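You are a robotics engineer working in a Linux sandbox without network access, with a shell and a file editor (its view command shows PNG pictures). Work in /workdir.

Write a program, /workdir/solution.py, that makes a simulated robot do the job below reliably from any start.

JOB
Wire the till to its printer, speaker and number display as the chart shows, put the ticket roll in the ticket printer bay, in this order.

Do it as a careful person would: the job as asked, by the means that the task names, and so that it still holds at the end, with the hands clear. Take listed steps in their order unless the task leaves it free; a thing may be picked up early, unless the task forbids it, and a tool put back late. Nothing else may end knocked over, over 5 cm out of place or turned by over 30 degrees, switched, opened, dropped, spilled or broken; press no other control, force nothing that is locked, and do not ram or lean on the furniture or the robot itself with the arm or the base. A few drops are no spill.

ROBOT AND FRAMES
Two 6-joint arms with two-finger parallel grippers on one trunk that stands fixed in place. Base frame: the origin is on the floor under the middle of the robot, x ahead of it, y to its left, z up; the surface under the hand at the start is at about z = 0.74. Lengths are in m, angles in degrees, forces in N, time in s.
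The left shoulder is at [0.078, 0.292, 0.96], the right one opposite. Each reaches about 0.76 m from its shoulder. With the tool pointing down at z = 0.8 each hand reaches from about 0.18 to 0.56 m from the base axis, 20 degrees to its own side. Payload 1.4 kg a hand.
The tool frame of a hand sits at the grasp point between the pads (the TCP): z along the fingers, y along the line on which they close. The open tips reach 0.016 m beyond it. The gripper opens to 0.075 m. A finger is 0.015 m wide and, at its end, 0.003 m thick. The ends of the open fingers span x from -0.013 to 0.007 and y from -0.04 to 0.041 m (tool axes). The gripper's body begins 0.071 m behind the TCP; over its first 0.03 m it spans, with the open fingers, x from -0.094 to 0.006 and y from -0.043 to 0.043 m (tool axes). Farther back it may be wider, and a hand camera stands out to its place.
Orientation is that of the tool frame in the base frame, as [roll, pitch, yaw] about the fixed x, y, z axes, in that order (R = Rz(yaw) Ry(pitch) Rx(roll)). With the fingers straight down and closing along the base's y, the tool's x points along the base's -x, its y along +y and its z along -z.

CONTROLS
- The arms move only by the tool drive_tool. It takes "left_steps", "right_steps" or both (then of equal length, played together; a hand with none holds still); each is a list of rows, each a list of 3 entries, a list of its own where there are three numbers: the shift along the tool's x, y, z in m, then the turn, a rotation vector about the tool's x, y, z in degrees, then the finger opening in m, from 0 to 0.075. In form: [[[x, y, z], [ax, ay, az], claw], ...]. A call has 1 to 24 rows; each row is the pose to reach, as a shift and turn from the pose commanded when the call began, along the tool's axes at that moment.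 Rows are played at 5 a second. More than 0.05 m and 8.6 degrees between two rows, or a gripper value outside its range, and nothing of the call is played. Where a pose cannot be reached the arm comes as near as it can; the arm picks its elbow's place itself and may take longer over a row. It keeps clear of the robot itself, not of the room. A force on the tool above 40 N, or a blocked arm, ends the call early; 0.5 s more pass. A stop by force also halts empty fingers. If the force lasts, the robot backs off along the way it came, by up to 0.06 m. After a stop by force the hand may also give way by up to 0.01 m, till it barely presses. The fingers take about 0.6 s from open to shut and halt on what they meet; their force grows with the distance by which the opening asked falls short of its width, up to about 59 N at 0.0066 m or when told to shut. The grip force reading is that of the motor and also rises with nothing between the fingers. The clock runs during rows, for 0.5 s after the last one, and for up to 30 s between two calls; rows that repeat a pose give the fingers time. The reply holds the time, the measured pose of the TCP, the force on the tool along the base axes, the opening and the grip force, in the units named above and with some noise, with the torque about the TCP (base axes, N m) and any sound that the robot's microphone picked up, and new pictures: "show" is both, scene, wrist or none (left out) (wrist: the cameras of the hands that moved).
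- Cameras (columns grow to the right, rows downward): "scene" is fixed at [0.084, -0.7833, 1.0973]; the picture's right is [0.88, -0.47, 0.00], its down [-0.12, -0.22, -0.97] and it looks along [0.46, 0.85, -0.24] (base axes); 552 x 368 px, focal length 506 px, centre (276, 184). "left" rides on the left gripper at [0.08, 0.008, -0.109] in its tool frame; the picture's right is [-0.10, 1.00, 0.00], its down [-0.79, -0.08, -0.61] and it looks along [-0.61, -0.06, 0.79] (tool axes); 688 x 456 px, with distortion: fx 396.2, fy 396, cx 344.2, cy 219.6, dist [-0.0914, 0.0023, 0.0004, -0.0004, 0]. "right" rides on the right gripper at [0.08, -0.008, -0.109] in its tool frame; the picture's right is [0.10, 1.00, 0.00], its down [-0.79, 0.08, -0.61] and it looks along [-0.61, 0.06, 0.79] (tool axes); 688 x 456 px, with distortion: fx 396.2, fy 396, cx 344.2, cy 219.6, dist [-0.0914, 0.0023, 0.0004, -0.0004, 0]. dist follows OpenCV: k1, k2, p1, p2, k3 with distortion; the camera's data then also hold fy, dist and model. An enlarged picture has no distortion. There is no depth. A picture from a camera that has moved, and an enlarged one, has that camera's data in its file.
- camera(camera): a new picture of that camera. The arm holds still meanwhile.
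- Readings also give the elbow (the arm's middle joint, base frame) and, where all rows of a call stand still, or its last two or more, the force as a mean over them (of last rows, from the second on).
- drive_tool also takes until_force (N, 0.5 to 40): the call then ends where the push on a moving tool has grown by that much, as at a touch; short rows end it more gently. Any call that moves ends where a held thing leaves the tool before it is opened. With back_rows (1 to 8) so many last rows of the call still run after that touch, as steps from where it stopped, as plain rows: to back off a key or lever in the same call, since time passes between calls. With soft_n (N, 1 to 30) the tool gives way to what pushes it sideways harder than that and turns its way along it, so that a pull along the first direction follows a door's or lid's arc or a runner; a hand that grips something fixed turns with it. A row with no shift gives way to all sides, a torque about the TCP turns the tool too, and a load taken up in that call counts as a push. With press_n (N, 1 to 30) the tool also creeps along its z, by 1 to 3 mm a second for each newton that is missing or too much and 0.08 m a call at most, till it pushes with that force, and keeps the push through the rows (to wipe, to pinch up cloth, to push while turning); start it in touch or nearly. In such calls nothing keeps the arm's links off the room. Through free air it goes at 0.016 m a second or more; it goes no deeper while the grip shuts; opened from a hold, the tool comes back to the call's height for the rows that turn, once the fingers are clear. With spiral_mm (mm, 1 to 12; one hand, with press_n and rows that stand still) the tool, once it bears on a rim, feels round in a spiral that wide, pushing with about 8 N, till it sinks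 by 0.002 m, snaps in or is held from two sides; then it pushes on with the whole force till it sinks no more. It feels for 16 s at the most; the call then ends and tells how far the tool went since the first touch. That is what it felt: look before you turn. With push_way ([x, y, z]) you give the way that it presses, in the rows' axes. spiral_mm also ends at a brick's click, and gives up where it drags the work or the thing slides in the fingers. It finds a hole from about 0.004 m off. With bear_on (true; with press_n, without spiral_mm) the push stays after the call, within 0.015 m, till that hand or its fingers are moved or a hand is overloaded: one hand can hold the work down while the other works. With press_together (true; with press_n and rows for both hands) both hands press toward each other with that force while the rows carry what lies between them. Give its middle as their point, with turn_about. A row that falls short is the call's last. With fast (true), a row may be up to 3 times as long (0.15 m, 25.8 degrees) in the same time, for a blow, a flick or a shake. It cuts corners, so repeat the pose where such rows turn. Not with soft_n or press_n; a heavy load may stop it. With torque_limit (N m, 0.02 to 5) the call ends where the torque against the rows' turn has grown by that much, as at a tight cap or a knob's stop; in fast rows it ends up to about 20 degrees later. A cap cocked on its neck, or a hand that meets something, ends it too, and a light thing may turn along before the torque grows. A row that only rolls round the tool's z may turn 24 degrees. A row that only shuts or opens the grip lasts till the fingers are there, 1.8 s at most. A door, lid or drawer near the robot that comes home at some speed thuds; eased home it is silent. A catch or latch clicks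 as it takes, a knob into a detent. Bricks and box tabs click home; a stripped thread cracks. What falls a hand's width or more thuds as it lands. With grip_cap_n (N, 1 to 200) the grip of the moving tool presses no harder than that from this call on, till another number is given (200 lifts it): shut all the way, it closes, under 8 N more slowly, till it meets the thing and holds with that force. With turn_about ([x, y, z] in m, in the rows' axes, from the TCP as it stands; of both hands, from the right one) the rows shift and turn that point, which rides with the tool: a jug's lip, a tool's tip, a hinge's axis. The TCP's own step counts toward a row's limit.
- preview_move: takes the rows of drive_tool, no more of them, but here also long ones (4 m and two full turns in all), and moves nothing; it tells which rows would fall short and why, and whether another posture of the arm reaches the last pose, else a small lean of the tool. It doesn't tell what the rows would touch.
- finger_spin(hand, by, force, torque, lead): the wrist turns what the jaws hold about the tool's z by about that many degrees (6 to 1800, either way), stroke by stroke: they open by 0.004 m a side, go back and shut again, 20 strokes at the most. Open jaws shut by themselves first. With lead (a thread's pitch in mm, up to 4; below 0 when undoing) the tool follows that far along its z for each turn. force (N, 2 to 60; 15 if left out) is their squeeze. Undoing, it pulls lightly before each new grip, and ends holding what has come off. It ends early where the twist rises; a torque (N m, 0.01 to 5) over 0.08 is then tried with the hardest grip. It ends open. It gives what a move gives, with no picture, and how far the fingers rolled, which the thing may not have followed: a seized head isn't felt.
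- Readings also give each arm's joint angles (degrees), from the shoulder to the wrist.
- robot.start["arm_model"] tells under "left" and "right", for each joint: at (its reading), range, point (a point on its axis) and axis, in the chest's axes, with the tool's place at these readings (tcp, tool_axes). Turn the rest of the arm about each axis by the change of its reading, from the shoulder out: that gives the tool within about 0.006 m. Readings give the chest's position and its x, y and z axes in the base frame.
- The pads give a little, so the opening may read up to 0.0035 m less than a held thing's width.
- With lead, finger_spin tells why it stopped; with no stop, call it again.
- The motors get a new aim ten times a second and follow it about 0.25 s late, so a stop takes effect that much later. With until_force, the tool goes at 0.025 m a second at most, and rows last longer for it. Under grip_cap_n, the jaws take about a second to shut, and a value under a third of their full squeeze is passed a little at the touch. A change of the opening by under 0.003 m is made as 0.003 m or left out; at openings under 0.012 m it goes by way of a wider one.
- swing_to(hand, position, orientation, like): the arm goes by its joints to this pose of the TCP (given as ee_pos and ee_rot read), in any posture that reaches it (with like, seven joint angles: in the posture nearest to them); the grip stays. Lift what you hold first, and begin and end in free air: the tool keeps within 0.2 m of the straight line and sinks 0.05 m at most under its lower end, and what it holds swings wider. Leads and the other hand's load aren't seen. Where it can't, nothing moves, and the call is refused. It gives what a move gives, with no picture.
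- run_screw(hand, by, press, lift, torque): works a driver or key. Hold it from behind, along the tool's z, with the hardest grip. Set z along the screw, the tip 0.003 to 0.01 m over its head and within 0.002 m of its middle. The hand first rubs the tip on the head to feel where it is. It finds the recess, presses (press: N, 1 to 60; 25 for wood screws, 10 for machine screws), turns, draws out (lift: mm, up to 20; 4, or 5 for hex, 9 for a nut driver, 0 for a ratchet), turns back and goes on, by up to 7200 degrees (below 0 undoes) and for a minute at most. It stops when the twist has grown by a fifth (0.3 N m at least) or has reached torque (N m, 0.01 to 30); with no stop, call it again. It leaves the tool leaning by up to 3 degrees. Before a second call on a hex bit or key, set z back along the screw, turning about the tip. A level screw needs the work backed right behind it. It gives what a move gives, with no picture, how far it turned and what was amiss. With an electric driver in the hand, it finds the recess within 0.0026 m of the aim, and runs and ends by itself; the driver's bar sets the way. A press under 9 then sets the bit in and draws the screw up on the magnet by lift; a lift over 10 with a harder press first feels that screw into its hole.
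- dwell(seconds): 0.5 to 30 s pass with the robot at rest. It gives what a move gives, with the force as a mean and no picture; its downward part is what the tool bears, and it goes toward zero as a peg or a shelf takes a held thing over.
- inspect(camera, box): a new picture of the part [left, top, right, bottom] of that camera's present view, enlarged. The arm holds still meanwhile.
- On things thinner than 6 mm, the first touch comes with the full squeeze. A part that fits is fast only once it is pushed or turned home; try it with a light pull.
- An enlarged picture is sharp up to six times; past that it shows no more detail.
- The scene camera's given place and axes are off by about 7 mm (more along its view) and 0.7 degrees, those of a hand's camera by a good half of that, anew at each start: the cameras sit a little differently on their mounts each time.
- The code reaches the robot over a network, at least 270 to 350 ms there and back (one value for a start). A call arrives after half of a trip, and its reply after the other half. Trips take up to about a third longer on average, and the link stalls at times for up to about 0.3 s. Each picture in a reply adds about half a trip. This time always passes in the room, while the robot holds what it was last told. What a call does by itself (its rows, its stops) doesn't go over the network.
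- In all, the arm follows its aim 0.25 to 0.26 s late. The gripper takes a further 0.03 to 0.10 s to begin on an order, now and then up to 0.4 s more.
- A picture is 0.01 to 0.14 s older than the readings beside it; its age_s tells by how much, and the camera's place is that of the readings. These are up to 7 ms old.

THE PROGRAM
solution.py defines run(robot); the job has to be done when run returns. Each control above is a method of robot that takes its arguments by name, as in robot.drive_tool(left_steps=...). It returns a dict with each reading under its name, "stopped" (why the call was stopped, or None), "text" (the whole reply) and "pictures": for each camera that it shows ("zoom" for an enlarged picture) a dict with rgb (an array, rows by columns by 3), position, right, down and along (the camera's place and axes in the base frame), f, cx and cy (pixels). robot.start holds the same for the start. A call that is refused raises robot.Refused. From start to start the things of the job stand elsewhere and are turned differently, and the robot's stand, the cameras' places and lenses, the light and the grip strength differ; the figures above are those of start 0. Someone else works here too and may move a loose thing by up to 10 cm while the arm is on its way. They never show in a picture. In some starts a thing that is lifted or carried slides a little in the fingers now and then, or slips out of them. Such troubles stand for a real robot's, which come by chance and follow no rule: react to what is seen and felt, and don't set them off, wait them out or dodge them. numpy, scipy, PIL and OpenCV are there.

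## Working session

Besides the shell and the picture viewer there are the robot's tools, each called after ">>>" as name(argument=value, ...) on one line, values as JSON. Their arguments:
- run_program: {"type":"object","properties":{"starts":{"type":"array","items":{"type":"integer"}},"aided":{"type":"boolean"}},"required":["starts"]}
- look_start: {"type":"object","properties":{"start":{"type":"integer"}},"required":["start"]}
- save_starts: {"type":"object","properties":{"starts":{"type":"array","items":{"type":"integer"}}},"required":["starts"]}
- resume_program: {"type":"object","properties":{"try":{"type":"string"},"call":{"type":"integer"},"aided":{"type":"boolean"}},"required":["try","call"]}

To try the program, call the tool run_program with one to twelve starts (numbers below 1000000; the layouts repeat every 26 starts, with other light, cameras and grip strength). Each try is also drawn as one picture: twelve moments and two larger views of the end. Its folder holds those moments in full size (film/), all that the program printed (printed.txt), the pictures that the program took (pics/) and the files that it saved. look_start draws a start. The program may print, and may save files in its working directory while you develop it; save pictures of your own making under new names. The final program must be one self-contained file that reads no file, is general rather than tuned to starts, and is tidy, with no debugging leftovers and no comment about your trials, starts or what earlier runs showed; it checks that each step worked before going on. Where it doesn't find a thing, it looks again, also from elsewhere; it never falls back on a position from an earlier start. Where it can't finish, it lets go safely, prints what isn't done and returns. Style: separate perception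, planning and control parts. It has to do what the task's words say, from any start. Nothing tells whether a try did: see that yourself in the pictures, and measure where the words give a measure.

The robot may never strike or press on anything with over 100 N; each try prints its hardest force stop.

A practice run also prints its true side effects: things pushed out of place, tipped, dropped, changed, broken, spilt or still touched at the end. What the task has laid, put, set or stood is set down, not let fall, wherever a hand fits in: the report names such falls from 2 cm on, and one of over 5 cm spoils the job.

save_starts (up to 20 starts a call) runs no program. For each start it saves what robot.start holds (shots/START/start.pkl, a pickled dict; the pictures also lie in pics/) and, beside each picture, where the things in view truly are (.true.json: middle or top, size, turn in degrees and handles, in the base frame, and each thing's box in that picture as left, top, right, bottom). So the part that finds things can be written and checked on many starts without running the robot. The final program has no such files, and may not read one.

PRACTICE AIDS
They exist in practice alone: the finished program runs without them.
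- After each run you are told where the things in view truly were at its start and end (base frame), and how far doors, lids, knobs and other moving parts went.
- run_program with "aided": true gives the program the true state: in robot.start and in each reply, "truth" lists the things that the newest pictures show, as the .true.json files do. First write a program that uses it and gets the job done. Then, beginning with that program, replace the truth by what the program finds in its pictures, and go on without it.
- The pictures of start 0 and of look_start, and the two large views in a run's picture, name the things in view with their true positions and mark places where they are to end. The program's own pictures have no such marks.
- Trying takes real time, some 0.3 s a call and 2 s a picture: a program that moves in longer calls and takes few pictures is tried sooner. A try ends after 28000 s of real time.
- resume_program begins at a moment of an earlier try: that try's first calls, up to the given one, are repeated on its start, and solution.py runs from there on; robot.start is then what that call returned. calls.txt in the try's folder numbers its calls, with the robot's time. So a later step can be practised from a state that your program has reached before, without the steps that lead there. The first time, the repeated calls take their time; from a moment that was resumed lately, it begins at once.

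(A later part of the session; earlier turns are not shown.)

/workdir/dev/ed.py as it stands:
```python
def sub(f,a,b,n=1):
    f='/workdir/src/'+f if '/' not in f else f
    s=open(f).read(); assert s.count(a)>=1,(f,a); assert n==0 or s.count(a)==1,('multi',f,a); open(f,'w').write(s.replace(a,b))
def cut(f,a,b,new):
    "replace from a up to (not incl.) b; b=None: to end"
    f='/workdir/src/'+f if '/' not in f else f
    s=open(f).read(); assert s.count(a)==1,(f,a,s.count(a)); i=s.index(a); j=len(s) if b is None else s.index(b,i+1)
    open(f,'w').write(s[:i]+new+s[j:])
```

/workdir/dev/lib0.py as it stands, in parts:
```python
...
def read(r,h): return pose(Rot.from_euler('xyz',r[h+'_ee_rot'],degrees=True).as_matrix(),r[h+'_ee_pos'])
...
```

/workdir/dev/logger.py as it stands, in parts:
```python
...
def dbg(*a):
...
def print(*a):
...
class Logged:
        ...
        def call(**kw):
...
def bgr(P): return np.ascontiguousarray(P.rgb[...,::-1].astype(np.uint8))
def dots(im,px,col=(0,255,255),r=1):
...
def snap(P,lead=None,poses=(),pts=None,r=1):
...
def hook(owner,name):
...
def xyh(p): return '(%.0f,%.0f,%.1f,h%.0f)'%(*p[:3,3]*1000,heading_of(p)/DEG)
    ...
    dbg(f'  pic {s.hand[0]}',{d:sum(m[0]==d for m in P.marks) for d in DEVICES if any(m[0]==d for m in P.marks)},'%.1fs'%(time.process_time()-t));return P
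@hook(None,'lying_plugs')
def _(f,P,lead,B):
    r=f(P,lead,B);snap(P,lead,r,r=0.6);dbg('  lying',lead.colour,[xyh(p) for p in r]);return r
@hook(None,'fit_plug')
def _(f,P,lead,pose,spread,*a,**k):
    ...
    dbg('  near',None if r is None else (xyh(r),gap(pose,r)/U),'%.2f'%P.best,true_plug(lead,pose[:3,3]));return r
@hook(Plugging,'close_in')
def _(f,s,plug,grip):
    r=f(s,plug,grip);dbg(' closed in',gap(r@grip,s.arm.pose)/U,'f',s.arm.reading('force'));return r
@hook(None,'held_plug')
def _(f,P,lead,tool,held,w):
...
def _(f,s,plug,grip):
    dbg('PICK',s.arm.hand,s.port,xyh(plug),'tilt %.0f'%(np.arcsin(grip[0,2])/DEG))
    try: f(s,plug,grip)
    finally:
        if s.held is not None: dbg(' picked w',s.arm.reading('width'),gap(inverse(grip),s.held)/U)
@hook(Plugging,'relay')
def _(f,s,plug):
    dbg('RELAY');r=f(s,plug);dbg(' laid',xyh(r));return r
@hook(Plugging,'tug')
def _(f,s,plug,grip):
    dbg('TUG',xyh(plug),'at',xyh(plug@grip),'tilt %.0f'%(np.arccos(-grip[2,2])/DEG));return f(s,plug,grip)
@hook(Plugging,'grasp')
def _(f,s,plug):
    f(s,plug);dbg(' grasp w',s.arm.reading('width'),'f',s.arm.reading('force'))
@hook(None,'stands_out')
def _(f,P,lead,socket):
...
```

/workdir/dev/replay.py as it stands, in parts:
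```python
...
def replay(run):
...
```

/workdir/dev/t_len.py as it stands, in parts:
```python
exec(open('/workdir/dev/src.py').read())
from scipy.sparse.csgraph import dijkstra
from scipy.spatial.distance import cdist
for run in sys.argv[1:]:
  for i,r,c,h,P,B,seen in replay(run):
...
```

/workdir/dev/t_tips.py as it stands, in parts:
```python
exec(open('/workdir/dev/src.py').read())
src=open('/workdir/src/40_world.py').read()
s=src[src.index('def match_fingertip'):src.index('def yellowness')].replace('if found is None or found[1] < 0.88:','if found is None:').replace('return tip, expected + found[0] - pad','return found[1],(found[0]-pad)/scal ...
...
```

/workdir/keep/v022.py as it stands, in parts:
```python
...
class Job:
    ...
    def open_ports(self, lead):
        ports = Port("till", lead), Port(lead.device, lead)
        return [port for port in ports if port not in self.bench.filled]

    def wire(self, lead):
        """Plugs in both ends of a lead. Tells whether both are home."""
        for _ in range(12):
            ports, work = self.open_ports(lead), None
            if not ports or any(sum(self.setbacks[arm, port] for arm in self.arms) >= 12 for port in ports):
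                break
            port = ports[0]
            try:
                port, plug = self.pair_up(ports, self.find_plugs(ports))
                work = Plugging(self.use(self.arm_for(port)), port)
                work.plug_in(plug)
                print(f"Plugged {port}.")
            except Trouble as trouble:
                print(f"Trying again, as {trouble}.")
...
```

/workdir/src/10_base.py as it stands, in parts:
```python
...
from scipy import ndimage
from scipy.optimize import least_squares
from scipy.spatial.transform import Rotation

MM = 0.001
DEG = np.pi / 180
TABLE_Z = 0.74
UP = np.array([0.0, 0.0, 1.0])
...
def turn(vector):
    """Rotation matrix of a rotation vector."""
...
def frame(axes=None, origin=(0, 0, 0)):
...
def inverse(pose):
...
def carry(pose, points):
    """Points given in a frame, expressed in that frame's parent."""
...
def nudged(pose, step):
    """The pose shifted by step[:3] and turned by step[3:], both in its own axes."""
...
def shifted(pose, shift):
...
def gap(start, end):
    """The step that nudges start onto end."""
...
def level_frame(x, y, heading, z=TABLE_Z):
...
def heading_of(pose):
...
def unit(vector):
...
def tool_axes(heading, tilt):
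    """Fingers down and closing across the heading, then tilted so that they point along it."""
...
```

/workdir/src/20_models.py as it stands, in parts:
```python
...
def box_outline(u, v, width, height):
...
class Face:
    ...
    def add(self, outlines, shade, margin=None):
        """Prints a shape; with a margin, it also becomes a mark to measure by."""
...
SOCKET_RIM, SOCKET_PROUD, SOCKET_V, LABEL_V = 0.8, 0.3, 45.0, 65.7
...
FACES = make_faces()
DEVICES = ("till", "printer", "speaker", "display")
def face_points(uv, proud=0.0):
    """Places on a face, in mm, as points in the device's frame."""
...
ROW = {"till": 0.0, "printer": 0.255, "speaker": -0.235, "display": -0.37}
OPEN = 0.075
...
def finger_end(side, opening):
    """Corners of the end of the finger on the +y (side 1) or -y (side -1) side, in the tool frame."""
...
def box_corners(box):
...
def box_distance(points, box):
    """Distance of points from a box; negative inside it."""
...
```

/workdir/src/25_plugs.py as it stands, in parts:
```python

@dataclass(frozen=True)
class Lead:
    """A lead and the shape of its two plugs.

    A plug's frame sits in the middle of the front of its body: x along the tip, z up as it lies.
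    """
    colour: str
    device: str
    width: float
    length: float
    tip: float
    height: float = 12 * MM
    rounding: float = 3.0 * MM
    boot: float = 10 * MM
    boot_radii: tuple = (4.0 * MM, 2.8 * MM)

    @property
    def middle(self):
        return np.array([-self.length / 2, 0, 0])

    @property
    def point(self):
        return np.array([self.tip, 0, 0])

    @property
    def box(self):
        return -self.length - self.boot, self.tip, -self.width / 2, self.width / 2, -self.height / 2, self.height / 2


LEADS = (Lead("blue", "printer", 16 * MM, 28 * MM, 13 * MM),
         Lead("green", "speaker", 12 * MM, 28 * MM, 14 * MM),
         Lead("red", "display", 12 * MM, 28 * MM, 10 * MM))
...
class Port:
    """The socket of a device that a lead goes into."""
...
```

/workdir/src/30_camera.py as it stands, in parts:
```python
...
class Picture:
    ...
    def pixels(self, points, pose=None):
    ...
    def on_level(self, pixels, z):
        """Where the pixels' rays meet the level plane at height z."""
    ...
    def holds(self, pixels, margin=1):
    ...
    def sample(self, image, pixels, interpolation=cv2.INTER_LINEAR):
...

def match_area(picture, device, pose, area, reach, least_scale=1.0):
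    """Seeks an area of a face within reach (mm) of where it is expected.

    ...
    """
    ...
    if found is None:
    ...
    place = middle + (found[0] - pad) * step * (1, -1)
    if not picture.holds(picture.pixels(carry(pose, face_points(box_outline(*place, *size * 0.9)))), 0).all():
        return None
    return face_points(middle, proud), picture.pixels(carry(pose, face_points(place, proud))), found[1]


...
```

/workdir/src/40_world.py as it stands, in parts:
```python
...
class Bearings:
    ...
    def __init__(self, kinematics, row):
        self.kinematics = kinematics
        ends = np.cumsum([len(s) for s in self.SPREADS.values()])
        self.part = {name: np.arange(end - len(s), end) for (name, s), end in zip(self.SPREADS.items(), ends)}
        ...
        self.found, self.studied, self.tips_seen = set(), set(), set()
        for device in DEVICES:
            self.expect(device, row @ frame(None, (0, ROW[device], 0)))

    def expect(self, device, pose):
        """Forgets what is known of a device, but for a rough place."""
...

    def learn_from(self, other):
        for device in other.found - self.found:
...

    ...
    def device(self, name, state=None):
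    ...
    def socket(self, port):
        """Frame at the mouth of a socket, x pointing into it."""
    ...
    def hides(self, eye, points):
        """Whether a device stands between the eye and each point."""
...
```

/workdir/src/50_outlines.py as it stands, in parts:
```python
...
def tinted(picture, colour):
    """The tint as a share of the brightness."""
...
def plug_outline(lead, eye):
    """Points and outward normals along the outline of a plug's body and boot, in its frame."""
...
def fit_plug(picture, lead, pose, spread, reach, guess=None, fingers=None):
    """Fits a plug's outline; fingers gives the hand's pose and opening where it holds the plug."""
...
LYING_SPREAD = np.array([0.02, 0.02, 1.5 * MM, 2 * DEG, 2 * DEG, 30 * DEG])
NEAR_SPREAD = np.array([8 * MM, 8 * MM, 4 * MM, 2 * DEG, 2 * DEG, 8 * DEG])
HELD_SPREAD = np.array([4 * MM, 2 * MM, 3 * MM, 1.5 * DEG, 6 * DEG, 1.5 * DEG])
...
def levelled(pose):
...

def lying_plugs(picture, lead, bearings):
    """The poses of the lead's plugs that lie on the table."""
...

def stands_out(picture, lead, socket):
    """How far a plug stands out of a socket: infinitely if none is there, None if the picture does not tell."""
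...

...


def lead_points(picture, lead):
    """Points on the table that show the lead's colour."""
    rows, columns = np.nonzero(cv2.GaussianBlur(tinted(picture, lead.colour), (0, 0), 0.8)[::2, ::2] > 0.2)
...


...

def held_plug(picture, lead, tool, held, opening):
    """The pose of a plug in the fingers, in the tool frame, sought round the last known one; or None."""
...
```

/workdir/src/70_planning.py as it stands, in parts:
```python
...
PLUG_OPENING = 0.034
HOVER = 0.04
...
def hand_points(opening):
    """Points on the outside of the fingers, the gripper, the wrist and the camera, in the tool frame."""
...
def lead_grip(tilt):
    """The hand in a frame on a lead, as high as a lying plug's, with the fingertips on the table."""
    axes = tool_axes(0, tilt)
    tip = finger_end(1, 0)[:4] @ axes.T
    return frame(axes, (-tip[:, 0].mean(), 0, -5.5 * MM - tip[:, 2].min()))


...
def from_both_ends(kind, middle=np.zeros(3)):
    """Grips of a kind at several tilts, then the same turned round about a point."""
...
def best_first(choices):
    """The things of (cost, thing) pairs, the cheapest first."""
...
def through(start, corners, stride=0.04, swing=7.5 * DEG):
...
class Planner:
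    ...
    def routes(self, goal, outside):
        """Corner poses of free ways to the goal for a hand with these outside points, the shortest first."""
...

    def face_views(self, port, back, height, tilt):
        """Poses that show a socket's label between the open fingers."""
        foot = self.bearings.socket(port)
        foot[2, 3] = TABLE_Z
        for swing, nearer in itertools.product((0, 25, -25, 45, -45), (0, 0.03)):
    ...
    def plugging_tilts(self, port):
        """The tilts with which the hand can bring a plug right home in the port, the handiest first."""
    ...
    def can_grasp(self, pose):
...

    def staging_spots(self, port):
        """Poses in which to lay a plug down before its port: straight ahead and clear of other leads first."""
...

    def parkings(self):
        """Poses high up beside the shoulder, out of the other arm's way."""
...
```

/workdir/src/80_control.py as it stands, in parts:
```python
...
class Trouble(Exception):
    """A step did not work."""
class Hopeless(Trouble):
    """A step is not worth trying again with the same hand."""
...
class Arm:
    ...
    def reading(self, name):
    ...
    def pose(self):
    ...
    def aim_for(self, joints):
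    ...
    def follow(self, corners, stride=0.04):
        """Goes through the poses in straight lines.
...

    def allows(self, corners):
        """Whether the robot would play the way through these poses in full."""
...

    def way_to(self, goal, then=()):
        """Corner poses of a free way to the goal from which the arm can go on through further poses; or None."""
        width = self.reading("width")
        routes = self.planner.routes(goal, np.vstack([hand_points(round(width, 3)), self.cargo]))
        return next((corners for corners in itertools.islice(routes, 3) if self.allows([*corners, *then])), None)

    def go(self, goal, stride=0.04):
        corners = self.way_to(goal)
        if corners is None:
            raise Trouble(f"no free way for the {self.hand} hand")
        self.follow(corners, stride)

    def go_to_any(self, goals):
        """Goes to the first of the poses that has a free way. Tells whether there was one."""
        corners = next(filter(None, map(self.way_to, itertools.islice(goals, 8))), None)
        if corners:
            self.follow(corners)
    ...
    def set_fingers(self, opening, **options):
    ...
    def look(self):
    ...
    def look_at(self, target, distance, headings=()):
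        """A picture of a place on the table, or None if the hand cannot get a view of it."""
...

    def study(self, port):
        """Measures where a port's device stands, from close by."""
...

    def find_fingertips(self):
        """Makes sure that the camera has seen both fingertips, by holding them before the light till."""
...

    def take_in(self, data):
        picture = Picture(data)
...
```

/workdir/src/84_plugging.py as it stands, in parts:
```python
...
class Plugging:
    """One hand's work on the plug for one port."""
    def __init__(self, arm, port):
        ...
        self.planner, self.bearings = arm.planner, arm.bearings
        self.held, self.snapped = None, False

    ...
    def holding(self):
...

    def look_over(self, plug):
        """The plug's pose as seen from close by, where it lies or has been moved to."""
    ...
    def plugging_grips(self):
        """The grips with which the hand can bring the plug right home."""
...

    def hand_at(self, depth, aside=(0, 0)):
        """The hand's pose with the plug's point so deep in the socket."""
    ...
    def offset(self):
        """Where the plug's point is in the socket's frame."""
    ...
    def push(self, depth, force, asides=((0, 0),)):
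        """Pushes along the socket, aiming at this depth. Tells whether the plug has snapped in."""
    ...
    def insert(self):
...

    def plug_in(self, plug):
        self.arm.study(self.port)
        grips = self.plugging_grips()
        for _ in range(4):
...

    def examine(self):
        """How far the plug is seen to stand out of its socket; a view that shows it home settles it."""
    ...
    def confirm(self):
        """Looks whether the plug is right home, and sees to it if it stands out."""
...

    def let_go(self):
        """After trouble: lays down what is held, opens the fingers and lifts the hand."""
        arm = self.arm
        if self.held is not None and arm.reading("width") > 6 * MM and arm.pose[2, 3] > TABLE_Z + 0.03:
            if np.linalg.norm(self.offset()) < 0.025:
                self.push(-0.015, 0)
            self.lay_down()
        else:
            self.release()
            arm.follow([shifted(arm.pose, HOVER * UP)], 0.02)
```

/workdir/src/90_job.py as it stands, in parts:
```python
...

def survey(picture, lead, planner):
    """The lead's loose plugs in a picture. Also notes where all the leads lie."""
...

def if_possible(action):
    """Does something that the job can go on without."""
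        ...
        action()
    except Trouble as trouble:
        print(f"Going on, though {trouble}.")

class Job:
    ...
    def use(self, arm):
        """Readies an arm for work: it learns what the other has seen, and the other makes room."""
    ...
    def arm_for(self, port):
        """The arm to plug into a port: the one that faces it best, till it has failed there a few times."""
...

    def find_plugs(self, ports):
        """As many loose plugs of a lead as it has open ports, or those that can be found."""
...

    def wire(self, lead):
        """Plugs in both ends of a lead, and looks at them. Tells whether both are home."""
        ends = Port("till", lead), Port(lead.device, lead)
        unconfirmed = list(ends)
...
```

```bash
cd /workdir; cp -r src keep/src_024; python - <<'P'
exec(open('dev/ed.py').read())
# ---- base
sub('10_base.py','''from scipy.optimize import least_squares
''','''from scipy.sparse.csgraph import dijkstra
from scipy.spatial.distance import cdist
''')
# ---- lead lengths
sub('25_plugs.py','''    """A lead and the shape of its two plugs.
''','''    """A lead, the length of its cable and the shape of its two plugs.
''')
sub('25_plugs.py','''    width: float
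    length: float
    tip: float
    height''','''    cable: float
    width: float
    tip: float
    length: float = 28 * MM
    height''')
cut('25_plugs.py','LEADS = (','\n\n@dataclass(frozen=True)\nclass Port','''LEADS = (Lead("blue", "printer", cable=0.345, width=16 * MM, tip=13 * MM),
         Lead("green", "speaker", cable=0.255, width=12 * MM, tip=14 * MM),
         Lead("red", "display", cable=0.56, width=12 * MM, tip=10 * MM))
''')
# ---- paint check
sub('30_camera.py','''    if not picture.holds(picture.pixels(carry(pose, face_points(box_outline(*place, *size * 0.9)))), 0).all():
        return None
''','''    corners = picture.pixels(carry(pose, face_points(box_outline(*place, *size * 0.9))))
    if not picture.holds(corners, 0).all():
        return None
    if area in FACES[device].landmarks and is_golden(picture, corners) != (device == "speaker"):
        return None
''')
sub('30_camera.py','''def match_area(picture''','''def is_golden(picture, corners):
    """Whether a quadrangle of the picture has the speaker's paint, which tells its label from the till's."""
    grid = np.linspace(np.linspace(*corners[:2], 8), np.linspace(*corners[:1:-1], 8), 16)
    _, green, blue = np.median(picture.sample(picture.rgb, grid), axis=(0, 1))
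    return blue < 0.42 * green


def match_area(picture''')
# ---- bearings
sub('40_world.py','''        self.kinematics = kinematics
        ends''','''        self.kinematics, self.row = kinematics, row
        ends''')
sub('40_world.py','''        for device in DEVICES:
            self.expect(device, row @ frame(None, (0, ROW[device], 0)))
''','''        for device in DEVICES:
            self.forget(device)
''')
sub('40_world.py','''    def learn_from(''','''    def forget(self, device):
        """Expects a device only in its rough place in the row, going by another one that has been found."""
        other = next((d for d in DEVICES[::-1] if d != device and d in self.found), None)
        row = self.row if other is None else self.device(other) @ frame(None, (0, -ROW[other], 0))
        self.expect(device, row @ frame(None, (0, ROW[device], 0)))

    def learn_from(''')
# ---- loose ends
sub('50_outlines.py','NEAR_SPREAD = np.array([8 * MM, 8 * MM,','NEAR_SPREAD = np.array([0.4 * MM, 8 * MM,')
cut('50_outlines.py','def lying_plugs(','def stands_out(','''def lead_mask(picture, lead):
    mask = cv2.GaussianBlur(tinted(picture, lead.colour), (0, 0), 0.8) > 0.2
    return cv2.morphologyEx(mask.astype(np.uint8), cv2.MORPH_CLOSE, np.ones((3, 3), np.uint8))


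def lead_points(picture, lead):
    """Points on the table, some millimetres apart, that show the lead's colour."""
    rows, columns = np.nonzero(lead_mask(picture, lead))
    return np.unique(np.round(picture.on_level(np.c_[columns, rows], CABLE_Z) / (3 * MM)), axis=0) * 3 * MM


def lead_course(points, end):
    """Follows a cable's points from its end. Gives (distance, level frame with x towards the end) pairs."""
    points = np.vstack([end, points[np.linalg.norm(points - end, axis=1) < 0.2]])
    links = cdist(points, points)
    along = dijkstra(np.where(links < 0.025, links, 0), indices=0)
    distances = np.arange(0.03, 0.19, 0.01)
    parts = [points[np.abs(along - distance) < 0.005] for distance in distances]
    places = [part.mean(axis=0) if len(part) and part.std(axis=0).max() < 5 * MM else None for part in parts]
    return [(distance, level_frame(*place[:2], np.arctan2(*(before - after)[1::-1]), CABLE_Z))
            for distance, before, place, after in zip(distances[1:], places, places[1:], places[2:])
            if all(each is not None for each in (before, place, after))]


def plug_lumps(picture, mask, level):
    """The middles of the patches of a mask that, at this height, are too thick to be cable."""
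    inside = cv2.distanceTransform(mask, cv2.DIST_L2, 5)
    rows, columns = np.nonzero(inside > 2)
    depth = (picture.on_level(np.c_[columns, rows], level) - picture.pose[:3, 3]) @ picture.pose[:3, 2]
    thick = np.zeros(mask.shape, bool)
    thick[rows, columns] = (inside[rows, columns] * depth / picture.focal[0] > 4.6 * MM) & (depth < 0.7)
    labels, count = ndimage.label(thick)
    return [picture.on_level((column, row), level)
            for row, column in ndimage.center_of_mass(thick, labels, np.arange(1, count + 1))]


def lying_plug(picture, lead, mask, middle):
    """The pose of a plug that lies flat and in full view about this middle, or None."""
    soft = cv2.GaussianBlur(mask.astype(np.float32), (0, 0), 1.0)
    neck = np.outer(np.linspace(0.2, 1.2, 6) * -lead.boot - lead.length, (1, 0, 0))

    def cover(pose, points):
        return picture.sample(soft, picture.pixels(carry(pose, points[None]))).mean()

    def contrast(pose):
        points, normals = plug_outline(lead, carry(inverse(pose), picture.pose[:3, 3]))
        return cover(pose, points - 1.5 * MM * normals) - cover(pose, points + 1.5 * MM * normals)

    poses = [frame(turn(UP * heading), middle) @ frame(None, -lead.middle) for heading in np.arange(0, 360, 12) * DEG]
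    scores = [contrast(pose) for pose in poses]
    peaks = [i for i in np.argsort(scores)[::-1] if scores[i] >= max(0.25, *np.roll(scores, 1 - i)[:3])]
    fits = [fit_plug(picture, lead, poses[i], LYING_SPREAD, 4 * MM) for i in peaks[:3]]
    fits = [(pose, share) for pose, share in fits
            if share > 0.65 and abs(pose[2, 3] - middle[2] - 2 * MM) < 9 * MM and cover(pose, neck) > 0.6]
    return levelled(max(fits, key=lambda fit: fit[1])[0]) if fits else None


@dataclass(eq=False)
class LooseEnd:
    """An end of a lead: its plug's middle, the plug's pose if that is plain to see, and the cable behind it."""
    middle: np.ndarray
    plug: np.ndarray = None
    course: list = ()

    @property
    def heading(self):
        return heading_of(self.course[0][1] if self.plug is None else self.plug)


def loose_ends(picture, lead, bearings, filled):
    """The ends of a lead that lie about, and not in one of the filled ports."""
    eye, mask, points, ends = picture.pose[:3, 3], lead_mask(picture, lead), lead_points(picture, lead), []
    plugged = [carry(bearings.socket(port), lead.middle) for port in filled if port.lead == lead]
    for middle in plug_lumps(picture, mask, TABLE_Z + lead.height / 2):
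        near_plugged = any(np.linalg.norm(np.cross(unit(middle - eye), plug - eye)) < 0.025 for plug in plugged)
        if not near_plugged and not bearings.hides(eye, middle):
            ends.append(LooseEnd(middle, lying_plug(picture, lead, mask, middle), lead_course(points, middle)))
    return [end for end in ends if end.plug is not None or len(end.course) >= 3]


def plug_near(picture, lead, pose):
    """The pose of a lying plug if it is seen close to this one, else None."""
    def fit(aside):
        return fit_plug(picture, lead, pose, NEAR_SPREAD, 4 * MM, nudged(pose, (0, *aside, 0, 0, 0)))

    plug, share = fit((0, 0))
    if share < 0.7:
        asides = itertools.product(np.array([-12, -6, 0, 6, 12]) * MM, np.array([-4, 0, 4]) * MM)
        plug, share = max(map(fit, asides), key=lambda entry: entry[1])
    return levelled(plug) if share > 0.6 else None


''')
cut('50_outlines.py','''def lead_points(picture, lead):
    """Points on the table that show''','def held_plug(','')
sub('25_plugs.py','''

@dataclass(frozen=True)
class Lead:''','''
CABLE_Z = TABLE_Z + 3 * MM


@dataclass(frozen=True)
class Lead:''')
P
head -12 src/25_plugs.py; tail -8 src/20_models.py
```

```text
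CABLE_Z = TABLE_Z + 3 * MM


@dataclass(frozen=True)
class Lead:
    """A lead, the length of its cable and the shape of its two plugs.

    A plug's frame sits in the middle of the front of its body: x along the tip, z up as it lies.
    """
    colour: str
    device: str
FREE_SIGHT = np.array([-np.sin(19 * DEG), 0.0, np.cos(19 * DEG)])
ROLL_RADIUS, ROLL_CORE, ROLL_WIDTH = 0.029, 0.006, 0.044
# The roll with its holder, in the roll's frame: y along its axis, z up.
ROLL_BOX = (-0.031, 0.031, -0.026, 0.026, -0.033, 0.03)
# In the printer's frame: the bay's floor, as a face, and the middle of the roll as it stands there.
BAY_FLOOR, BAY_DEPTH = frame(turn([0, np.pi / 2, 0]), (0.0495, 0.0, 0.08)), 0.024
ROLL_SEAT = BAY_FLOOR[:3, 3] + ROLL_RADIUS * UP
ROLL_RIMS = np.array([(x, side * ROLL_WIDTH / 2, z) for x, z in disc_outline(0, 0, 2 * ROLL_RADIUS) for side in (-1, 1)])
```

```bash
cd /workdir; python - <<'P'
exec(open('dev/ed.py').read())
# ---- planning
sub('70_planning.py','''    """The hand in a frame on a lead, as high as a lying plug's, with the fingertips on the table."""
    axes = tool_axes(0, tilt)
    tip = finger_end(1, 0)[:4] @ axes.T
    return frame(axes, (-tip[:, 0].mean(), 0, -5.5 * MM - tip[:, 2].min()))
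''','''    """The hand in a frame on a lying cable, with the fingertips on the table."""
    axes = tool_axes(0, tilt)
    tip = finger_end(1, 0)[:4] @ axes.T
    return frame(axes, (-tip[:, 0].mean(), 0, -2.5 * MM - tip[:, 2].min()))
''')
sub('70_planning.py','''    def face_views(self, port, back, height, tilt):
        """Poses that show a socket's label between the open fingers."""
        foot = self.bearings.socket(port)
''','''    def face_views(self, port, back, height, tilt, side=0.0):
        """Poses that show a socket's label between the open fingers."""
        foot = self.bearings.socket(port) @ frame(None, (0, side, 0))
''')
cut('70_planning.py','    def staging_spots(','    def parkings(','''    def staging_spots(self, port, tail):
        """Poses in which to lay a plug before its port, with so much cable running straight back from it.

        Those straight ahead and clear of the other leads come first. None draws the cable taut.
        """
        lead, socket = port.lead, self.bearings.socket(port)
        socket[2, 3] = TABLE_Z + lead.height / 2
        anchors = [carry(self.bearings.socket(other), (-lead.length - 0.02, 0, 0))
                   for other in self.bench.filled if other.lead == lead]
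        others, box, spots = self.bench.lead_points(but=lead), (lead.box[0] - 0.03, *lead.box[1:]), []
        for back, side, swing in itertools.product((0.07, 0.1, 0.13, 0.17), (0, 0.03, -0.03, 0.06, -0.06),
                                                   (0, 30, -30, 70, -70)):
            spot = socket @ frame(turn(UP * swing * DEG), (-back, side, 0))
            spans = [np.linalg.norm(carry(spot, (-lead.length - tail, 0, 0)) - anchor) for anchor in anchors]
            if sum(spans) + tail + 0.035 < lead.cable:
                free = box_distance(carry(inverse(spot), others), box).min()
                spots.append((back + abs(side) + abs(swing) / 200 - 12 * min(free, 0.02), spot))
        return best_first(spots)

    def cable_holds(self, lead, course):
        """The places of a cable's course that lie clear of the other leads, the best to draw it by first."""
        others = self.bench.lead_points(but=lead)
        holds = [(np.linalg.norm(others - place[:3, 3], axis=1).min(), distance, place) for distance, place in course]
        return best_first((distance - 4 * min(free, 0.03), (distance, place)) for free, distance, place in holds
                          if free > 0.016)

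''')
# ---- control
cut('80_control.py','    def allows(','    def go(','''    def way_to(self, goal, then=()):
        """Corner poses of a free way to the goal from which the arm can go on through further poses; or None."""
        outside = np.vstack([hand_points(round(self.reading("width"), 3)), self.cargo])
        for corners in itertools.islice(self.planner.routes(goal, outside), 3):
            path = self.planner.path(through(self.pose, [*corners, *then]))
            if path is None:
                continue
            picked = np.unique(np.linspace(0, len(path) - 1, 16).round().astype(int))
            verdict = self.call("preview_move", **self.rows([self.aim_for(path[i]) for i in picked]))["text"]
            if "fall short" not in verdict:
                return corners
            if "no clear posture" in verdict:
                break
        return None

''')
cut('80_control.py','    def study(','    def find_fingertips(','''    def makes_out(self, port, *station):
        """Whether the hand gets to such a view of a port and sees the marks of its device there."""
        return self.go_to_any(self.planner.face_views(port, *station)) \\
            and sum(mark[0] == port.device for mark in self.look().marks) >= 5

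    def study(self, port):
        """Measures where a port's device stands, from close by."""
        device, bearings = port.device, self.bearings
        self.set_fingers(OPEN)
        for side in (0, 0, 0.04, -0.04, 0.09, -0.09):
            known = device in bearings.studied or self.makes_out(port, 0.14, 0.1, 10 * DEG, side)
            if (known or device in bearings.found) and self.makes_out(port, 0.1, 0.07, 35 * DEG, side / 4):
                bearings.studied.add(device)
                return self.find_fingertips()
            bearings.forget(device)
        raise Trouble(f"the {self.hand} hand cannot make out the {device}")

''')
sub('80_control.py','''    def take_in(self, data):''','''    def survey(self, lead, target, distance, headings=()):
        """The loose ends of a lead that show in a view of a place. Also notes where all the leads lie."""
        picture, bench = self.look_at(target, distance, headings), self.planner.bench
        if picture is None:
            return []
        bench.clutter = {each: lead_points(picture, each) for each in LEADS}
        return loose_ends(picture, lead, self.bearings, bench.filled)

    def take_in(self, data):''')
# ---- plugging
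f='84_plugging.py'
sub(f,'self.held, self.snapped = None, False','self.held, self.snapped, self.grips = None, False, []')
cut(f,'    def look_over(','    def hand_at(','''    def look_over(self, end):
        """The loose end as seen from close by, where it lies or has slid to."""
        def distance(other):
            return np.linalg.norm(other.middle - end.middle)

        vague = []
        for away, swing in ((0.2, 0), (0.24, 35 * DEG), (0.24, -35 * DEG)):
            seen = self.arm.survey(self.lead, end.middle, away, [end.heading + swing])
            seen = sorted((other for other in seen if distance(other) < 0.08), key=distance)
            for other in seen:
                if other.plug is not None:
                    return other
            vague += seen
        if not vague:
            raise Trouble(f"the {self.lead.colour} plug is not where it was")
        return max(vague, key=lambda other: len(other.course))

    def gets_to(self, pose):
        return self.planner.can_grasp(pose) and self.arm.way_to(shifted(pose, HOVER * UP), then=[pose]) is not None

    def prepare(self):
        """Measures the socket and finds the grips with which the hand can bring a plug right home in it."""
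        def brings_home(grip):
            return self.arm.way_to(self.socket @ frame(None, (-0.035, 0, 0)) @ grip, then=[self.socket @ grip])

        self.arm.study(self.port)
        self.arm.set_fingers(PLUG_OPENING)
        grips = filter(brings_home, map(plug_grip, self.planner.plugging_tilts(self.port)))
        self.grips = list(itertools.islice(grips, 3))
        if not self.grips:
            raise Hopeless(f"the {self.arm.hand} hand cannot reach the socket of the {self.port.device}")

    def plugging_grip(self, plug):
        """A grip that takes the lying plug and brings it home, or None."""
        return next((grip for grip in self.grips if self.gets_to(plug @ grip)), None)

    def spot_for(self, grip, tail=0.03):
        """A place to lay the plug with this grip, from which it can be taken for plugging in; or None."""
        spots = (spot for spot in self.planner.staging_spots(self.port, tail) if self.planner.can_grasp(spot @ grip))
        return next((s for s in spots if self.plugging_grip(s) is not None and self.gets_to(s @ grip)), None)

    def grasp(self, plug):
        self.held = inverse(self.arm.pose) @ plug
        self.arm.set_fingers(0.0)
        self.arm.cargo = carry(self.held, box_corners(self.lead.box))

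    def release(self):
        self.arm.set_fingers(self.lead.width + 0.014)
        self.held, self.arm.cargo = None, np.zeros((0, 3))

    def pick(self, plug, grip):
        """Closes in on the plug by sight, grips it and lifts it. Tells whether it was there to take."""
        arm = self.arm
        arm.go(shifted(plug @ grip, HOVER * UP))
        plug = plug_near(arm.look(), self.lead, plug)
        if plug is None:
            return False
        arm.follow([shifted(plug @ grip, 0.012 * UP)], 0.02)
        closer = plug_near(arm.look(), self.lead, plug)
        plug = plug if closer is None else closer
        arm.follow([plug @ grip], 0.005)
        if arm.reading("force")[2] > 8:
            arm.follow([shifted(arm.pose, 1.5 * MM * UP)])
        elif np.linalg.norm(gap(arm.pose, plug @ grip)[:3]) > 2.2 * MM:
            arm.follow([plug @ grip])
        self.grasp(plug)
        self.held[1, 3] = 0
        if not self.holding():
            self.release()
        arm.follow([shifted(arm.pose, HOVER * UP)], 0.015)
        return self.held is not None

    def lay_down(self, spot):
        """Lays the held plug on the table, and gives the loose end that it should then be."""
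        arm, pose = self.arm, spot @ inverse(self.held)
        arm.go(shifted(pose, HOVER * UP), 0.025)
        lowest = carry(pose, np.vstack([arm.cargo, finger_end(1, self.lead.width)]))[:, 2].min()
        arm.follow([shifted(pose, UP * (TABLE_Z + 1 * MM - lowest))], 0.015)
        self.release()
        arm.follow([shifted(arm.pose, HOVER * UP)], 0.02)
        return LooseEnd(carry(spot, self.lead.middle), spot)

    def relay(self, plug):
        """Moves a plug that lies badly to a better place. Gives its end there, or None if it cannot be taken."""
        for grip in from_both_ends(plug_grip, self.lead.middle):
            spot = self.spot_for(grip) if self.gets_to(plug @ grip) else None
            if spot is not None:
                return self.lay_down(spot) if self.pick(plug, grip) else None
        return None

    def take_cable(self, place, grip):
        """Closes in on the cable by sight and grips it. Gives the place as it proved to be."""
        arm = self.arm
        arm.go(shifted(place @ grip, HOVER * UP))
        along, across, _ = carry(inverse(place), lead_points(arm.look(), self.lead)).T
        across = across[(np.abs(along) < 0.008) & (np.abs(across) < 0.025)]
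        if not len(across):
            raise Trouble(f"the {self.lead.colour} lead is not below the fingers")
        place = place @ frame(None, (0, np.median(across), 0))
        arm.follow([shifted(place @ grip, HOVER / 2 * UP), place @ grip], 0.008)
        return place

    def tug(self, end):
        """Draws a plug that cannot be taken to a better place by its cable, and gives its end there."""
        for (distance, place), grip in itertools.product(self.planner.cable_holds(self.lead, end.course),
                                                         from_both_ends(lead_grip)):
            trailing, drawn = frame(None, (distance, 0, 3 * MM) - self.lead.middle), frame(None, (-0.03, 0, 0.02))
            if self.gets_to(place @ grip) and self.arm.way_to(place @ drawn @ grip):
                spot = self.spot_for(inverse(trailing) @ grip, distance)
                if spot is not None:
                    place = self.take_cable(place, grip)
                    self.grasp(place @ trailing)
                    self.arm.follow([place @ drawn @ grip], 0.008)
                    return self.lay_down(spot)
        raise Hopeless(f"the {self.arm.hand} hand cannot take the {self.lead.colour} plug")

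''')
cut(f,'    def plug_in(','    def examine(','''    def plug_in(self, end):
        """Brings the loose end to lie well, takes its plug and pushes it home."""
        self.prepare()
        missed = False
        for _ in range(6):
            before, end = end, self.look_over(end)
            self.arm.set_fingers(PLUG_OPENING)
            if end.plug is None or missed and np.linalg.norm(end.middle - before.middle) < 0.015:
                end, missed = self.tug(end), False
                continue
            grip = self.plugging_grip(end.plug)
            if grip is not None and self.pick(end.plug, grip):
                return self.insert()
            laid = self.relay(end.plug) if grip is None else None
            end, missed = laid or end, laid is None
        raise Trouble(f"the {self.lead.colour} plug cannot be brought to lie well")

''')
sub(f,'''        self.arm.study(self.port)
        grip, plug = self.plugging_grips()[0], ''','''        self.prepare()
        grip, plug = self.grips[0], ''')
cut(f,'    def let_go(',None,'''    def let_go(self):
        """After trouble: lays down what is held, opens the fingers and lifts the hand."""
        arm = self.arm
        if self.held is not None and arm.reading("width") > 1 * MM and arm.pose[2, 3] > TABLE_Z + 0.03:
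            if np.linalg.norm(self.offset()) < 0.025:
                self.push(-0.015, 0)
            spot = self.spot_for(inverse(self.held))
            self.lay_down(self.planner.staging_spots(self.port, 0.0)[0] if spot is None else spot)
        self.release()
        if arm.pose[2, 3] < TABLE_Z + 0.07:
            arm.follow([shifted(arm.pose, HOVER * UP)], 0.02)
''')
# ---- job
f='90_job.py'
cut(f,'def survey(','def if_possible(','')
cut(f,'    def find_plugs(','    def wire(','''    def find_ends(self, ports):
        """As many loose ends of a lead as it has empty ports, or those that can be found."""
        lead, ends = ports[0].lead, []
        places = ((0.14, 0), (0.24, 0), (0.06, 0), (0.14, 0.15), (0.14, -0.15), (0.32, 0.1), (0.32, -0.1))
        for (back, side), port in itertools.product(places, ports):
            arm = self.use(self.arm_for(port))
            ends += arm.survey(lead, carry(arm.bearings.socket(port), (-back, side, -SOCKET_V * MM)), 0.33)
            ends.sort(key=lambda end: end.plug is None)
            ends = [end for i, end in enumerate(ends)
                    if all(np.linalg.norm(end.middle - other.middle) > 0.05 for other in ends[:i])]
            if len(ends) >= len(ports):
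                break
        if not ends:
            raise Hopeless(f"no loose {lead.colour} plug is to be seen")
        return ends[:len(ports)]

    def pair_up(self, ports, ends):
        """The port to fill next and its loose end, such that the lead's ends move apart and do not cross."""
        def distance(port, end):
            return np.linalg.norm(self.arms[0].bearings.socket(port)[:3, 3] - end.middle)

        if len(ends) < 2:
            return min(ports, key=lambda port: distance(port, ends[0])), ends[0]
        ends = min(ends, ends[::-1], key=lambda two: np.hypot(*map(distance, ports, two)))
        first = int(distance(ports[1], ends[0]) > distance(ports[0], ends[1]))
        return ports[first], ends[first]

''')
cut(f,'        ends = Port("till", lead)','            except Trouble as trouble:\n                print(f"Trying again','''        ports = Port("till", lead), Port(lead.device, lead)
        unconfirmed = list(ports)
        while unconfirmed and all(sum(self.setbacks[arm, port] for arm in self.arms) < 12 for port in ports):
            empty = [port for port in ports if port not in self.bench.filled]
            port, work = (empty or unconfirmed)[0], None
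            try:
                port, end = self.pair_up(empty, self.find_ends(empty)) if empty else (port, None)
                work = Plugging(self.use(self.arm_for(port)), port)
                if empty:
                    work.plug_in(end)
                    print(f"Plugged {port}.")
                    unconfirmed = list(ports)
                else:
                    work.confirm()
                    unconfirmed.remove(port)
''')
# ---- logger
f='/workdir/dev/logger.py'
cut(f,"@hook(None,'lying_plugs')","@hook(None,'fit_plug')",'''@hook(None,'loose_ends')
def _(f,P,lead,B,filled):
    r=f(P,lead,B,filled);snap(P,lead,[e.plug for e in r if e.plug is not None],pts=np.array([e.middle for e in r]+[p[:3,3] for e in r for d,p in e.course]+[[9,9,0]]),r=0.9)
    dbg('  lying',lead.colour,[(xyh(e.plug) if e.plug is not None else 'VAGUE %.0f,%.0f'%tuple(e.middle[:2]*1000),len(e.course)) for e in r]);return r
''')
cut(f,"@hook(Plugging,'close_in')","@hook(None,'held_plug')",'')
sub(f,'''    try: f(s,plug,grip)
    finally:''','''    try: return f(s,plug,grip)
    finally:''')
cut(f,"@hook(Plugging,'relay')","@hook(Plugging,'grasp')",'''@hook(Plugging,'relay')
def _(f,s,plug):
    dbg('RELAY');return f(s,plug)
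@hook(Plugging,'lay_down')
def _(f,s,spot):
    dbg(' LAY',xyh(spot));return f(s,spot)
@hook(Plugging,'take_cable')
def _(f,s,place,grip):
    dbg('TUG at',xyh(place),xyh(place@grip),'tilt %.0f'%(np.arccos(-grip[2,2])/DEG));r=f(s,place,grip);dbg('  cable',gap(place,r)/U);return r
''')
P
dev/build.sh dev/logger.py
cat > dev/t_ends.py <<'P'
exec(open('/workdir/dev/src.py').read())
run=sys.argv[1];want=set(map(int,sys.argv[3:]));lead=[l for l in LEADS if l.colour==sys.argv[2]][0];out=[]
for i,r,c,h,P,B,seen in replay(run):
    if i in want:
        t=time.time();E=loose_ends(P,lead,B[h],set());t=time.time()-t
        print(i,'%.2fs'%t,[(e.middle*1000,e.plug is not None,[round(d*100) for d,p in e.course]) for e in E],B[h].found)
        im=bgr(P)
        for e in E:
            dots(im,P.pixels(e.middle[None]),(255,0,255),3)
            for d,p in e.course: dots(im,P.pixels(carry(p,[(0,0,0),(0.003,0,0)])),(0,255,255),1.5)
        cv2.imwrite(f'/tmp/e_{run}_{i}.jpg',im)
    if i>max(want): break
P
python dev/t_ends.py 024_start15 red 208 218 248 259 262 & python dev/t_ends.py 024_start20 red 253 263 281 292 295 & python dev/t_ends.py 024_start12 green 119 161 164 167; wait;  python dev/montage.py dev/m0.png 4 0.6 /tmp/e_024_start15* /tmp/e_024_start20*
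```

```text
2354 solution.py
119 0.19s [] {'till'}
161 0.27s [(array([ 400.42, -358.57,  746.  ]), True, [4, 5, 6, 7, 8, 9, 10, 11, 12, 13, 14, 15, 16, 17])] {'till', 'speaker'}
164 0.20s [] {'till', 'speaker'}
167 0.06s [] {'till', 'speaker'}
208 0.14s [(array([ 417.47, -238.77,  746.  ]), True, [])] {'till', 'printer'}
218 0.28s [(array([ 401.62, -240.28,  746.  ]), False, [6, 7, 8, 9, 10, 11, 12, 13, 14]), (array([ 417.65, -239.4 ,  746.  ]), True, [5, 6, 7, 8, 9, 10, 11, 12, 13, 14, 15, 16, 17])] {'till', 'printer'}
248 0.37s [(array([465.58,  45.08, 746.  ]), False, [4, 5, 6, 7, 8, 9, 10, 11, 12, 13, 14, 15, 16, 17]), (array([ 402.3 , -243.21,  746.  ]), False, [6, 7, 8, 9, 10, 11, 12, 13, 14, 15, 16, 17]), (array([ 403.86, -243.1 ,  746.  ]), False, [6, 7, 8, 9, 10, 11, 12, 13, 14, 15, 16, 17]), (array([ 419.3 , -242.17,  746.  ]), True, [5, 6, 7, 8, 9, 10, 11, 12, 13, 14, 15, 16, 17])] {'till', 'printer'}
259 0.13s [] {'till', 'printer'}
262 0.12s [] {'till', 'printer'}
253 0.26s [(array([ 486.68, -110.11,  746.  ]), False, [5, 6, 7, 8, 9, 10, 11, 12, 13, 14, 15, 16, 17]), (array([ 495.64, -102.27,  746.  ]), False, [5, 6, 7, 8, 9, 10, 11, 12, 13, 14, 15, 16, 17])] {'till', 'printer'}
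263 0.22s [(array([ 496.44, -107.14,  746.  ]), False, [5, 6, 7, 8, 9, 10, 11, 12, 13, 14, 15, 16, 17]), (array([ 442.95, -397.66,  746.  ]), True, [5, 6, 7, 8, 9, 10])] {'till', 'printer'}
281 0.14s [(array([ 491.36, -105.51,  746.  ]), True, [6, 7, 8, 9, 10, 11, 12, 13, 14, 15, 16])] {'till', 'printer'}
292 0.15s [] {'till', 'printer'}
295 0.06s [] {'till', 'printer'}
```

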